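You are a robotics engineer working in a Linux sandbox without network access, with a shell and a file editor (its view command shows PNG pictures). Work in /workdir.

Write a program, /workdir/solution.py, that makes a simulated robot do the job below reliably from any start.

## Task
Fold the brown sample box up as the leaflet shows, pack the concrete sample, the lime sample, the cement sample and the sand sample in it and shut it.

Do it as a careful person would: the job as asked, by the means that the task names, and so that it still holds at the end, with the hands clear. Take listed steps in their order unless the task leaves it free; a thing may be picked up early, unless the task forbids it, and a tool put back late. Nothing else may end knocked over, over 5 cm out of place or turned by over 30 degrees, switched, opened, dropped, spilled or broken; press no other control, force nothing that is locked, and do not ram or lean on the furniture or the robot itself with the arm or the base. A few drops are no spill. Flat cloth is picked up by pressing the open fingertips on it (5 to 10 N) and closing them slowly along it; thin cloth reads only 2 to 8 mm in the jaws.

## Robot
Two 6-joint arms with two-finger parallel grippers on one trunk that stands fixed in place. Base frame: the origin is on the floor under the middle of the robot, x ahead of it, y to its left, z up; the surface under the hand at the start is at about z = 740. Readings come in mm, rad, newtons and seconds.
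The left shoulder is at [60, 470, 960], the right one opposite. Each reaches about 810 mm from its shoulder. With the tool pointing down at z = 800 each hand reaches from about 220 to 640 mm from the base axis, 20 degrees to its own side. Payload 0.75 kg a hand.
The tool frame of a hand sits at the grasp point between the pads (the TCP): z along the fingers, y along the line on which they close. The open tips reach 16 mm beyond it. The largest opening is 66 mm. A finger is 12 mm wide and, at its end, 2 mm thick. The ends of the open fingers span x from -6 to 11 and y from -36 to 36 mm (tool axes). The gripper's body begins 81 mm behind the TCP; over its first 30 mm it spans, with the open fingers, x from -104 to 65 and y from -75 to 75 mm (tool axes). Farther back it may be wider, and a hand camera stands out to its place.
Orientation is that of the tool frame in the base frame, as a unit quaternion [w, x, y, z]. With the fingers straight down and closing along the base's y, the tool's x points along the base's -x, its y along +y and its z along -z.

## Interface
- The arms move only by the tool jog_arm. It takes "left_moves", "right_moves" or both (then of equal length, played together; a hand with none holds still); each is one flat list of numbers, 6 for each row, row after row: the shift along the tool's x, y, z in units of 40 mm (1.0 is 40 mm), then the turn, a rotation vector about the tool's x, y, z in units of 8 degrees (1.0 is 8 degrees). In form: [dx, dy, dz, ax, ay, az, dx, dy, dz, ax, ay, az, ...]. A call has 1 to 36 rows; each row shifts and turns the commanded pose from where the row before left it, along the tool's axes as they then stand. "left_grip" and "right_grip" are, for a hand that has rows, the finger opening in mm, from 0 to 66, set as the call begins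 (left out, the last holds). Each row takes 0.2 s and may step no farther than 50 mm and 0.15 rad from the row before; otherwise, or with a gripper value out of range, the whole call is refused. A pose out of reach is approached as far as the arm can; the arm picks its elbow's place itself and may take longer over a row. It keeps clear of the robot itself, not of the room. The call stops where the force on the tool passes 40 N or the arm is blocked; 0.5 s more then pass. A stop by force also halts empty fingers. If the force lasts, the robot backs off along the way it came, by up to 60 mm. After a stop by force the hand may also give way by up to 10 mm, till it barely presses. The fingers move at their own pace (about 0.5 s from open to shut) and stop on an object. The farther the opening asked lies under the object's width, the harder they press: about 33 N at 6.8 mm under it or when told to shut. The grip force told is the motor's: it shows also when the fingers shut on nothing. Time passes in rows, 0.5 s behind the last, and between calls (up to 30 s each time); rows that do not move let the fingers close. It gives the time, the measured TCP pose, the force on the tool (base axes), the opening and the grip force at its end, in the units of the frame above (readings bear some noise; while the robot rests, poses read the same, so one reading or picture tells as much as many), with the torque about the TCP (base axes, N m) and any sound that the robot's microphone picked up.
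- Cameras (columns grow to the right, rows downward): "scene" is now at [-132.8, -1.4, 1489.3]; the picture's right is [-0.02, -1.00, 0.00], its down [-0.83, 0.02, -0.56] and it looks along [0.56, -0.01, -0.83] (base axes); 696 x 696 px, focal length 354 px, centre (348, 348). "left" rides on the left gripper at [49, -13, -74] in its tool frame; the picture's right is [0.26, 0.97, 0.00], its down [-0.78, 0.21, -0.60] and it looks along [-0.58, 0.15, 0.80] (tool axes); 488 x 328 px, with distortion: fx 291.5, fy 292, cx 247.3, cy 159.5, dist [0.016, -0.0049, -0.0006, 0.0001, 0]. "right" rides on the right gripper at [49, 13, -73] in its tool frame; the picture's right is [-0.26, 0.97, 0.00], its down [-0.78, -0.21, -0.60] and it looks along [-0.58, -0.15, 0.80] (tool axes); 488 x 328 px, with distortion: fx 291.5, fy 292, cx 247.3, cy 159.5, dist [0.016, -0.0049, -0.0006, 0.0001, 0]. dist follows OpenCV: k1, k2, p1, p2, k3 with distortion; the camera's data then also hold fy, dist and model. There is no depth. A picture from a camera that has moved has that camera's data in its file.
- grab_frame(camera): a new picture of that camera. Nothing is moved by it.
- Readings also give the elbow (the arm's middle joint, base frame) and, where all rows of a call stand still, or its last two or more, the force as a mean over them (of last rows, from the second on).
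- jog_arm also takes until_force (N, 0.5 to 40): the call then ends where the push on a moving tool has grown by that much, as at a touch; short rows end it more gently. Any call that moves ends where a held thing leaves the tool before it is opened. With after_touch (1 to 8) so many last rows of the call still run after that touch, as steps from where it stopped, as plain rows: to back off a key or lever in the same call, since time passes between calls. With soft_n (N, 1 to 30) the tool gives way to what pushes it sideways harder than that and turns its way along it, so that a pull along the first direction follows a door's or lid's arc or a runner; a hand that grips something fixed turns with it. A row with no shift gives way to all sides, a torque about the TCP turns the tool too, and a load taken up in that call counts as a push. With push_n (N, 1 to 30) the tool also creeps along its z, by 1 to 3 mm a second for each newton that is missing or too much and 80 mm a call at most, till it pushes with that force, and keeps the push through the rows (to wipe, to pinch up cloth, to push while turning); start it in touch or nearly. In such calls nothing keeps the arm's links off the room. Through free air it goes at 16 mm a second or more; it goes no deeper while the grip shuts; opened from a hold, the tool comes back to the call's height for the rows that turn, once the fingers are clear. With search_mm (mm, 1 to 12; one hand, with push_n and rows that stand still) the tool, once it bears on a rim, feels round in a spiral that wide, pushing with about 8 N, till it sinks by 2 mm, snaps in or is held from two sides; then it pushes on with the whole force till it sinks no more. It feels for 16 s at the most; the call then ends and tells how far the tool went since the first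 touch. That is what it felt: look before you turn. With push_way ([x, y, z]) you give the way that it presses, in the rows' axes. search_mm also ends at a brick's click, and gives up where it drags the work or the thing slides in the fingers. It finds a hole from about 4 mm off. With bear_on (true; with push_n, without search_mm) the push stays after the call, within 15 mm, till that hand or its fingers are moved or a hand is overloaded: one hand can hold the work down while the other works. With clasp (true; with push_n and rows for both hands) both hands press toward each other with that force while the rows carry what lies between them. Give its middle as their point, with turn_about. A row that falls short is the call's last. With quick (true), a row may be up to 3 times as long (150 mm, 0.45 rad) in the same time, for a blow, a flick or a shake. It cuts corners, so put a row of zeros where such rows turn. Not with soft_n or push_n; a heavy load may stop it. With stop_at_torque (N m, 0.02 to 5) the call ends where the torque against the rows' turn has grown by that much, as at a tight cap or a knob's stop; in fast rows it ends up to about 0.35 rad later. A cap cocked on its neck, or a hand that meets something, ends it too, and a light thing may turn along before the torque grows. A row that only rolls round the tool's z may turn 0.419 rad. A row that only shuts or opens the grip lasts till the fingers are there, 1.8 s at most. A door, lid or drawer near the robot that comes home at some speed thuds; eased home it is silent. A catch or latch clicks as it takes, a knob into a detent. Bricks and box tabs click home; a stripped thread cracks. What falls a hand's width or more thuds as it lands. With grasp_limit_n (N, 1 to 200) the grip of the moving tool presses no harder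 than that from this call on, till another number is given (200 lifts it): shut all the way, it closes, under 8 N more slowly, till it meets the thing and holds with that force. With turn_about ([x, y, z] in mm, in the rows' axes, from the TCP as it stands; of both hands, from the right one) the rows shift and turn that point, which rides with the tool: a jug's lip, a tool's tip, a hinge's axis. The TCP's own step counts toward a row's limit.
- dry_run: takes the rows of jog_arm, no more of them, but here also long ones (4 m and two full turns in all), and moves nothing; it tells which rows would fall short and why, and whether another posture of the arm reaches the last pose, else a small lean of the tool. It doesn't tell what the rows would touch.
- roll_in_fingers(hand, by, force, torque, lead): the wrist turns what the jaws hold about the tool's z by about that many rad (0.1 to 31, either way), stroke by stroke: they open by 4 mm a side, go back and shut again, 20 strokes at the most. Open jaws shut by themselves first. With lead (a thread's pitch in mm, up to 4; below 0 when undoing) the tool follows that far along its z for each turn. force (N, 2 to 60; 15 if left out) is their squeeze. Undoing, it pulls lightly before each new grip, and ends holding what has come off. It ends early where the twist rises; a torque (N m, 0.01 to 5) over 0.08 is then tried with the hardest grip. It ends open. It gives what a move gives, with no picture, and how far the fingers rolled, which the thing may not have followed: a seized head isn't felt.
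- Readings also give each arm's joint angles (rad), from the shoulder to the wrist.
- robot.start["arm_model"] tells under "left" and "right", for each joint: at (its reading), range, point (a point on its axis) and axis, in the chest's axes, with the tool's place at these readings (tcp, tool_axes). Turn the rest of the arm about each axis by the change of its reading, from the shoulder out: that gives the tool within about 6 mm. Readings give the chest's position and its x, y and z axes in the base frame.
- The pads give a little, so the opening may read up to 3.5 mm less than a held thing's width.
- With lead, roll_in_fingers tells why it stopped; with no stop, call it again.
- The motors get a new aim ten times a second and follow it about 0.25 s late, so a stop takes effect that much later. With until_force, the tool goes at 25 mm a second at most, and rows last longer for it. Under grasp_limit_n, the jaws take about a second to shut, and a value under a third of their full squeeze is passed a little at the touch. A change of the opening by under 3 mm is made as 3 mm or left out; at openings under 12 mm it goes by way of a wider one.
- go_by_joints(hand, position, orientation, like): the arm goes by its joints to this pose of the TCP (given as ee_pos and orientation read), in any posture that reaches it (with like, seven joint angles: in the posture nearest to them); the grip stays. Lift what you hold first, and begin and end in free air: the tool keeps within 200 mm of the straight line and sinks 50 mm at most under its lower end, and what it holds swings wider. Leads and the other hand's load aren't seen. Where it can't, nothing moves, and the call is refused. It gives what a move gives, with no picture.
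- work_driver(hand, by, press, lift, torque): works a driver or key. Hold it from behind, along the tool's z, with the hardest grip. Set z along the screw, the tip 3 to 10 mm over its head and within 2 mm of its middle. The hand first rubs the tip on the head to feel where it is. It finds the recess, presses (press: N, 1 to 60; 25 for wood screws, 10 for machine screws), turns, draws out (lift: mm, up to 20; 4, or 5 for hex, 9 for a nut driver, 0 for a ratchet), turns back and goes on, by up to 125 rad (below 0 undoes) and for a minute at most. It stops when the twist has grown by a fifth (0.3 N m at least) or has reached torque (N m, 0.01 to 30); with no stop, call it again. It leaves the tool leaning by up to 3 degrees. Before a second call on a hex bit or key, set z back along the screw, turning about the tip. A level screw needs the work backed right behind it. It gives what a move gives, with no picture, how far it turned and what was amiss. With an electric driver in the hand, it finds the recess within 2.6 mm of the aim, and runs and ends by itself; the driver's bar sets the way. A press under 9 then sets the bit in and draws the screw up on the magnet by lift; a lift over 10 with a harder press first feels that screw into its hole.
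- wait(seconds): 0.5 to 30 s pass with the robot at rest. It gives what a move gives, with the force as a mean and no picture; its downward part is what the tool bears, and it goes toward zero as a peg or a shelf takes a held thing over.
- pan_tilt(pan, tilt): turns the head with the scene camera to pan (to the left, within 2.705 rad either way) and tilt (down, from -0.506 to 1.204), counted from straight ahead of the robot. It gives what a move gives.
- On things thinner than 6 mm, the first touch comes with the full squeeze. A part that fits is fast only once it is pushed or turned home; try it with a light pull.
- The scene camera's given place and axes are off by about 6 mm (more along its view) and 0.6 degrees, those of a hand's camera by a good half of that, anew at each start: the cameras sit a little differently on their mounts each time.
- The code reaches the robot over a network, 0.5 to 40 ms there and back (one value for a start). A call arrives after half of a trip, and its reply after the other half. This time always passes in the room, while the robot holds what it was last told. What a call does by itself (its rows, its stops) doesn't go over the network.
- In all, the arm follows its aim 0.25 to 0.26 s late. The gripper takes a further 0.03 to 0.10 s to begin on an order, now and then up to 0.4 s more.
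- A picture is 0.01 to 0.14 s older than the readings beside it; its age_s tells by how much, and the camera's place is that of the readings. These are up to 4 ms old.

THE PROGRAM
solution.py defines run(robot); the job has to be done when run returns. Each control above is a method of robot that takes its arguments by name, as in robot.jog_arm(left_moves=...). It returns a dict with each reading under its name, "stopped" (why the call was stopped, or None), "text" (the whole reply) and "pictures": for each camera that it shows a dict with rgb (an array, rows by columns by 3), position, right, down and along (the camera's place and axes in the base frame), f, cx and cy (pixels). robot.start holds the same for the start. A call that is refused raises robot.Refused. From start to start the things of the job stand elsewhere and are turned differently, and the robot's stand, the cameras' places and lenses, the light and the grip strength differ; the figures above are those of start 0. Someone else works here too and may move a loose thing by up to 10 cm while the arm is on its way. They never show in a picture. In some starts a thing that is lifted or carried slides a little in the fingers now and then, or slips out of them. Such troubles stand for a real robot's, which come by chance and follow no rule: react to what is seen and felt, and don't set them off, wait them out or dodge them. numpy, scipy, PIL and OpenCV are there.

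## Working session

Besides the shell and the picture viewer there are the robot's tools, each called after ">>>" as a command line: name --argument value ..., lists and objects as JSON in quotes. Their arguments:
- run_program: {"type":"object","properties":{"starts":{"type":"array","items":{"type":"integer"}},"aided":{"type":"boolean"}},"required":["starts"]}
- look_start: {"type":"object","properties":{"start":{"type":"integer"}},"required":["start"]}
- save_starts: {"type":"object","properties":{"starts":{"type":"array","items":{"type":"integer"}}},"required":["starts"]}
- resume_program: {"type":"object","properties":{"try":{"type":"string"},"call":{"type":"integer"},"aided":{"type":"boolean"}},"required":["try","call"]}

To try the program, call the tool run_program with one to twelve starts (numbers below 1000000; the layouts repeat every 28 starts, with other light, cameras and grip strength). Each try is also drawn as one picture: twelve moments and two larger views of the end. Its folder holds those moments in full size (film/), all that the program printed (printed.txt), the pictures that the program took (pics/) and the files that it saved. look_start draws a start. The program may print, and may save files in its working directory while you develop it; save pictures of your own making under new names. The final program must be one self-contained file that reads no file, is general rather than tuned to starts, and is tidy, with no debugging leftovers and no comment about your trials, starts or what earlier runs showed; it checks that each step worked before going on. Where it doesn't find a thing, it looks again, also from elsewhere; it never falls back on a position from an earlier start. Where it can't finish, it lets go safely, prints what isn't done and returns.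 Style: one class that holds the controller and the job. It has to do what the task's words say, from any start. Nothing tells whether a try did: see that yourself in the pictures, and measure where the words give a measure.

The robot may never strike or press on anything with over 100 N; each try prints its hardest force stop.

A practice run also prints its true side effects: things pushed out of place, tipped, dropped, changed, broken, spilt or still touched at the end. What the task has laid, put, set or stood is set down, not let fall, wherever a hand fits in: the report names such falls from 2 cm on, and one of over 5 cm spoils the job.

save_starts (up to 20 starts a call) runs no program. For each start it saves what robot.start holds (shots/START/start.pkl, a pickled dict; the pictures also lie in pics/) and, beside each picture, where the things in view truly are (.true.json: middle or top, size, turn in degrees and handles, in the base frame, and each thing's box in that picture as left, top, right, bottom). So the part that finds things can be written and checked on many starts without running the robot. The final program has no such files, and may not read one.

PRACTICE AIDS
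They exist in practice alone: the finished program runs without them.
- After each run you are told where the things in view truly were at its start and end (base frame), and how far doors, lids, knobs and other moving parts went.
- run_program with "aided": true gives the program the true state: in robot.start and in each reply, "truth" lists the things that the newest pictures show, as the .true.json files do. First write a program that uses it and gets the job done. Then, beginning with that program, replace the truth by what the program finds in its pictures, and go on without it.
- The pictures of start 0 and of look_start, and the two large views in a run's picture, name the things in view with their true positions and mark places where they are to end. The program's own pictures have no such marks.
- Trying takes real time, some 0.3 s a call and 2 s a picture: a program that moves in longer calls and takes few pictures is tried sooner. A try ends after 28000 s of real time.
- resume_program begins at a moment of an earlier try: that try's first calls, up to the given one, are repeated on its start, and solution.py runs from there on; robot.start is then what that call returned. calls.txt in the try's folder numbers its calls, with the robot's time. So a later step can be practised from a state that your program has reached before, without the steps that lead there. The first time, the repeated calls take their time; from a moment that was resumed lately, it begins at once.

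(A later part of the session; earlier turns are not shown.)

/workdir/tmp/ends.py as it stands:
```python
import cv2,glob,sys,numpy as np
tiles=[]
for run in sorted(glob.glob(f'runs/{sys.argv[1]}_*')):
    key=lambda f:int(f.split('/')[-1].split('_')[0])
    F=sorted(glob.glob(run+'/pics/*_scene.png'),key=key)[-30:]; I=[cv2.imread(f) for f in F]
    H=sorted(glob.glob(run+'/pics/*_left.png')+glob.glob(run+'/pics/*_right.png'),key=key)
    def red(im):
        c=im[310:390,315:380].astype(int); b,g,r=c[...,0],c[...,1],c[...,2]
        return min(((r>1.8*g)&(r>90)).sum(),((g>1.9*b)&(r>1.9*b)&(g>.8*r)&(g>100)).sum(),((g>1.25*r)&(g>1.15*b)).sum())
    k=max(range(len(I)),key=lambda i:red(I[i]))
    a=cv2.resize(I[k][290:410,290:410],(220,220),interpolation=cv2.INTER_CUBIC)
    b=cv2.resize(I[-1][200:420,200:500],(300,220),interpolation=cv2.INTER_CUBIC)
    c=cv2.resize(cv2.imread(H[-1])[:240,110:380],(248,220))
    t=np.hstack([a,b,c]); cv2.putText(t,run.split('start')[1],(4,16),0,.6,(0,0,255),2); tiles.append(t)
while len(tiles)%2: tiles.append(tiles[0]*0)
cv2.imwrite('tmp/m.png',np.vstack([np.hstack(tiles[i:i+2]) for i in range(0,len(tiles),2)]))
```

>>> run_program --starts '[1024,1025,1026,1027]' --aided false

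```text
start 1024: the program ran to its end; ended at 1433 s after 787 calls; force stops 0; side effects: none; picture: runs/094_start1024/film.png
truly, at the start (base frame, mm): brown sample box middle [465.0, 46.0, 741.0], turned 173.0 degrees; concrete sample middle [361.0, -391.0, 754.0], turned -109.0 degrees; brown sample box inside top [465.0, 45.0, 743.0], turned 173.0 degrees; lime sample middle [606.0, 216.0, 756.0], turned 33.0 degrees; cement sample middle [325.0, -253.0, 756.0], turned 53.0 degrees; sand sample middle [528.0, 295.0, 756.0], turned 99.0 degrees; brown sample box lid flap middle [431.0, -216.0, 741.0], turned to 0.0 degrees (shut 90.0, open 0.0); brown sample box right lid wing middle [339.0, -123.0, 741.0], turned to 0.0 degrees (shut 90.0, open 0.0); brown sample box lid middle [442.0, -133.0, 741.0], turned to 0.0 degrees (shut 90.0, open 0.0); brown sample box right front ear middle [366.0, 155.0, 741.0], turned to -0.0 degrees (shut 90.0, open 0.0); brown sample box back wall middle [453.0, -46.0, 741.0], turned to -0.0 degrees (shut 90.0, open 0.0); brown sample box right back ear middle [342.0, -31.0, 741.0], turned to 0.0 degrees (shut 90.0, open 0.0); brown sample box right side middle [353.0, 61.0, 741.0], turned to 0.0 degrees (shut 90.0, open 0.0); brown sample box left lid wing middle [544.0, -149.0, 741.0], turned to 0.0 degrees (shut 90.0, open 0.0); brown sample box front wall middle [477.0, 139.0, 741.0], turned to -0.0 degrees (shut 90.0, open 0.0); brown sample box wall top middle [481.0, 164.0, 741.0], turned to -0.0 degrees (shut 90.0, open 0.0)
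truly, at the end (base frame, mm): brown sample box inside top [399.0, 14.0, 743.0], turned -178.0 degrees; sand sample middle [436.0, 41.0, 759.0], turned 36.0 degrees
truly, parts that move: brown sample box lid flap turns from 90 (shut) to 0 (open) degrees: 0 at the start, 0 to 119.4 on the way, 84 at the end; brown sample box right lid wing turns from 90 (shut) to 0 (open) degrees: 0 at the start, 0 to 172 on the way, 98.8 at the end; brown sample box lid turns from 90 (shut) to 0 (open) degrees: 0 at the start, -0.4 to 95.6 on the way, 94.3 at the end; brown sample box right front ear turns from 90 (shut) to 0 (open) degrees: -0 at the start, -17 to 150.6 on the way, 89.5 at the end; brown sample box back wall turns from 90 (shut) to 0 (open) degrees: -0 at the start, -1 to 90.6 on the way, 87.2 at the end; brown sample box right back ear turns from 90 (shut) to 0 (open) degrees: 0 at the start, -17 to 164.9 on the way, 89.4 at the end; brown sample box right side turns from 90 (shut) to 0 (open) degrees: 0 at the start, 0 to 141.9 on the way, 90.4 at the end; brown sample box left lid wing turns from 90 (shut) to 0 (open) degrees: 0 at the start, 0 to 172 on the way, 100.1 at the end
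The box is folded, packed and shut.

start 1025: the program ran to its end; ended at 1442 s after 777 calls; force stops 0; side effects: none; picture: runs/094_start1025/film.png
truly, at the start (base frame, mm): brown sample box middle [391.0, 48.0, 741.0], turned 176.0 degrees; concrete sample middle [378.0, -331.0, 754.0], turned 176.0 degrees; brown sample box inside top [391.0, 46.0, 743.0], turned 176.0 degrees; lime sample middle [557.0, 234.0, 756.0], turned 34.0 degrees; cement sample middle [508.0, -288.0, 756.0], turned -67.0 degrees; sand sample middle [570.0, 377.0, 756.0], turned -175.0 degrees; brown sample box wall top middle [400.0, 166.0, 741.0], turned to -0.0 degrees (shut 90.0, open 0.0); brown sample box inner wall middle [402.0, 190.0, 741.0], turned to 0.0 degrees (shut 90.0, open 0.0); brown sample box front wall middle [398.0, 141.0, 741.0], turned to -0.0 degrees (shut 90.0, open 0.0); brown sample box right front ear middle [285.0, 152.0, 741.0], turned to -0.0 degrees (shut 90.0, open 0.0); brown sample box left front ear middle [511.0, 135.0, 741.0], turned to -0.0 degrees (shut 90.0, open 0.0); brown sample box right side middle [278.0, 57.0, 741.0], turned to 0.0 degrees (shut 90.0, open 0.0); brown sample box lid middle [377.0, -133.0, 741.0], turned to 0.0 degrees (shut 90.0, open 0.0); brown sample box right lid wing middle [274.0, -128.0, 741.0], turned to 0.0 degrees (shut 90.0, open 0.0); brown sample box back wall middle [384.0, -45.0, 741.0], turned to -0.0 degrees (shut 90.0, open 0.0); brown sample box right back ear middle [271.0, -36.0, 741.0], turned to 0.0 degrees (shut 90.0, open 0.0)
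truly, at the end (base frame, mm): brown sample box inside top [392.0, 8.0, 743.0], turned -180.0 degrees; sand sample middle [426.0, 34.0, 759.0], turned 110.0 degrees
truly, parts that move: brown sample box wall top turns from 90 (shut) to 0 (open) degrees: -0 at the start, -0 to 98.8 on the way, 91 at the end; brown sample box inner wall turns from 90 (shut) to 0 (open) degrees: 0 at the start, -1.5 to 108.8 on the way, 88 at the end; brown sample box front wall turns from 90 (shut) to 0 (open) degrees: -0 at the start, -0.1 to 91.2 on the way, 89.3 at the end; brown sample box right front ear turns from 90 (shut) to 0 (open) degrees: -0 at the start, -12.3 to 150.5 on the way, 89.5 at the end; brown sample box left front ear turns from 90 (shut) to 0 (open) degrees: -0 at the start, -22.1 to 149.5 on the way, 89.5 at the end; brown sample box right side turns from 90 (shut) to 0 (open) degrees: 0 at the start, 0 to 140.3 on the way, 89.7 at the end; brown sample box lid turns from 90 (shut) to 0 (open) degrees: 0 at the start, -0.4 to 95.4 on the way, 95.4 at the end; brown sample box right lid wing turns from 90 (shut) to 0 (open) degrees: 0 at the start, 0 to 172 on the way, 99.6 at the end
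The box is folded, packed and shut.

start 1026: the program ran to its end; ended at 1555 s after 869 calls; force stops 0; side effects: none; picture: runs/094_start1026/film.png
truly, at the start (base frame, mm): brown sample box middle [486.0, -92.0, 741.0], turned 140.0 degrees; concrete sample middle [667.0, -407.0, 754.0], turned 75.0 degrees; brown sample box inside top [485.0, -94.0, 743.0], turned 140.0 degrees; lime sample middle [485.0, 342.0, 756.0], turned -167.0 degrees; cement sample middle [529.0, -417.0, 756.0], turned 71.0 degrees; sand sample middle [616.0, 256.0, 756.0], turned 174.0 degrees; brown sample box lid middle [368.0, -230.0, 741.0], turned to 0.0 degrees (shut 90.0, open 0.0); brown sample box left lid wing middle [445.0, -299.0, 741.0], turned to 0.0 degrees (shut 90.0, open 0.0); brown sample box back wall middle [425.0, -163.0, 741.0], turned to -0.0 degrees (shut 90.0, open 0.0); brown sample box lid flap middle [314.0, -294.0, 741.0], turned to 0.0 degrees (shut 90.0, open 0.0); brown sample box left back ear middle [512.0, -236.0, 741.0], turned to 0.0 degrees (shut 90.0, open 0.0); brown sample box right lid wing middle [288.0, -165.0, 741.0], turned to 0.0 degrees (shut 90.0, open 0.0); brown sample box right side middle [400.0, -19.0, 741.0], turned to 0.0 degrees (shut 90.0, open 0.0); brown sample box right back ear middle [340.0, -90.0, 741.0], turned to 0.0 degrees (shut 90.0, open 0.0); brown sample box left side middle [572.0, -166.0, 741.0], turned to 0.0 degrees (shut 90.0, open 0.0); brown sample box right front ear middle [462.0, 53.0, 741.0], turned to -0.0 degrees (shut 90.0, open 0.0)
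truly, at the end (base frame, mm): brown sample box inside top [383.0, 22.0, 743.0], turned -180.0 degrees; sand sample middle [421.0, 51.0, 759.0], turned 101.0 degrees
truly, parts that move: brown sample box lid turns from 90 (shut) to 0 (open) degrees: 0 at the start, -0.4 to 95.1 on the way, 94.8 at the end; brown sample box left lid wing turns from 90 (shut) to 0 (open) degrees: 0 at the start, 0 to 172 on the way, 99.2 at the end; brown sample box back wall turns from 90 (shut) to 0 (open) degrees: -0 at the start, -1.1 to 90.6 on the way, 87.3 at the end; brown sample box lid flap turns from 90 (shut) to 0 (open) degrees: 0 at the start, 0 to 125 on the way, 84.6 at the end; brown sample box left back ear turns from 90 (shut) to 0 (open) degrees: 0 at the start, -34.4 to 159.5 on the way, 88.9 at the end; brown sample box right lid wing turns from 90 (shut) to 0 (open) degrees: 0 at the start, 0 to 172 on the way, 100.1 at the end; brown sample box right side turns from 90 (shut) to 0 (open) degrees: 0 at the start, 0 to 140.8 on the way, 89.7 at the end; brown sample box right back ear turns from 90 (shut) to 0 (open) degrees: 0 at the start, -13.4 to 159 on the way, 87.8 at the end
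The box is folded, packed and shut.

start 1027: the program ran to its end; ended at 1410 s after 757 calls; force stops 0; side effects: none; picture: runs/094_start1027/film.png
truly, at the start (base frame, mm): brown sample box middle [427.0, 18.0, 741.0], turned 177.0 degrees; concrete sample middle [324.0, -356.0, 754.0], turned -125.0 degrees; brown sample box inside top [427.0, 16.0, 743.0], turned 177.0 degrees; lime sample middle [548.0, 278.0, 756.0], turned 97.0 degrees; cement sample middle [603.0, -295.0, 756.0], turned -17.0 degrees; sand sample middle [348.0, 378.0, 756.0], turned -71.0 degrees; brown sample box inner wall middle [434.0, 161.0, 741.0], turned to 0.0 degrees (shut 90.0, open 0.0); brown sample box wall top middle [432.0, 136.0, 741.0], turned to -0.0 degrees (shut 90.0, open 0.0); brown sample box front wall middle [431.0, 111.0, 741.0], turned to -0.0 degrees (shut 90.0, open 0.0); brown sample box right front ear middle [319.0, 119.0, 741.0], turned to -0.0 degrees (shut 90.0, open 0.0); brown sample box right side middle [314.0, 24.0, 741.0], turned to 0.0 degrees (shut 90.0, open 0.0); brown sample box left front ear middle [544.0, 108.0, 741.0], turned to -0.0 degrees (shut 90.0, open 0.0); brown sample box left side middle [540.0, 13.0, 741.0], turned to 0.0 degrees (shut 90.0, open 0.0); brown sample box right lid wing middle [315.0, -161.0, 741.0], turned to 0.0 degrees (shut 90.0, open 0.0); brown sample box right back ear middle [310.0, -69.0, 741.0], turned to 0.0 degrees (shut 90.0, open 0.0); brown sample box back wall middle [422.0, -75.0, 741.0], turned to -0.0 degrees (shut 90.0, open 0.0)
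truly, at the end (base frame, mm): brown sample box inside top [396.0, 10.0, 743.0], turned -179.0 degrees; sand sample middle [431.0, 38.0, 759.0], turned -116.0 degrees
truly, parts that move: brown sample box inner wall turns from 90 (shut) to 0 (open) degrees: 0 at the start, -1.6 to 100.2 on the way, 85.5 at the end; brown sample box wall top turns from 90 (shut) to 0 (open) degrees: -0 at the start, -0 to 99 on the way, 93.5 at the end; brown sample box front wall turns from 90 (shut) to 0 (open) degrees: -0 at the start, -0.1 to 91.2 on the way, 89.3 at the end; brown sample box right front ear turns from 90 (shut) to 0 (open) degrees: -0 at the start, -24 to 150.4 on the way, 89.5 at the end; brown sample box right side turns from 90 (shut) to 0 (open) degrees: 0 at the start, 0 to 144.5 on the way, 90.3 at the end; brown sample box left front ear turns from 90 (shut) to 0 (open) degrees: -0 at the start, -24.9 to 159.4 on the way, 89.5 at the end; brown sample box left side turns from 90 (shut) to 0 (open) degrees: 0 at the start, 0 to 144.9 on the way, 89.9 at the end; brown sample box right lid wing turns from 90 (shut) to 0 (open) degrees: 0 at the start, 0 to 172 on the way, 98.8 at the end
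The box is folded, packed and shut.
```

```bash
cd /workdir && python3 tmp/ends.py 094; for d in runs/094_*; do echo $d $(grep -c go_by_joints $d/calls.txt); cat $d/printed.txt | tail -3; done; for d in runs/092_* runs/093_*; do echo -n "$(basename $d):$(grep -c go_by_joints $d/calls.txt) "; done; echo; cmp solution.py tmp/final_v1.py && echo same
```

```text
runs/094_start1024 2
The box is folded, packed and shut.
runs/094_start1025 2
The box is folded, packed and shut.
runs/094_start1026 4
The box is folded, packed and shut.
runs/094_start1027 2
The box is folded, packed and shut.
092_start1000:2 092_start1001:2 092_start1002:2 092_start1003:2 092_start1004:2 092_start1005:2 092_start1006:2 092_start1007:2 092_start1008:2 092_start1009:4 092_start1010:2 092_start1011:2 093_start1012:2 093_start1013:4 093_start1014:6 093_start1015:2 093_start1016:2 093_start1017:6 093_start1018:4 093_start1019:2 093_start1020:4 093_start1021:0 093_start1022:4 093_start1023:2 
same
```

View /workdir/tmp/m.png

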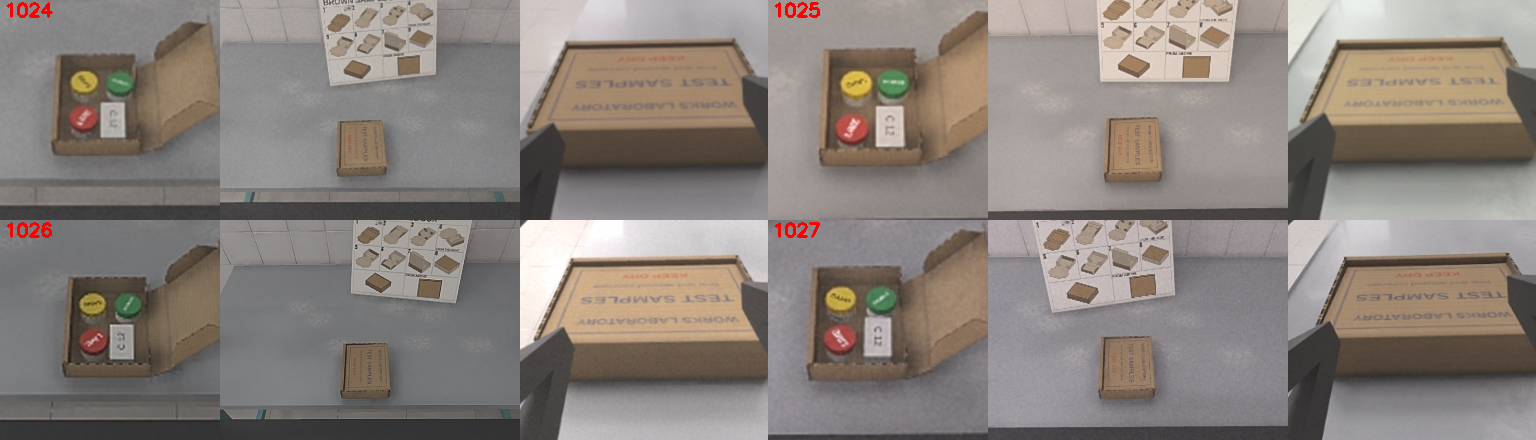

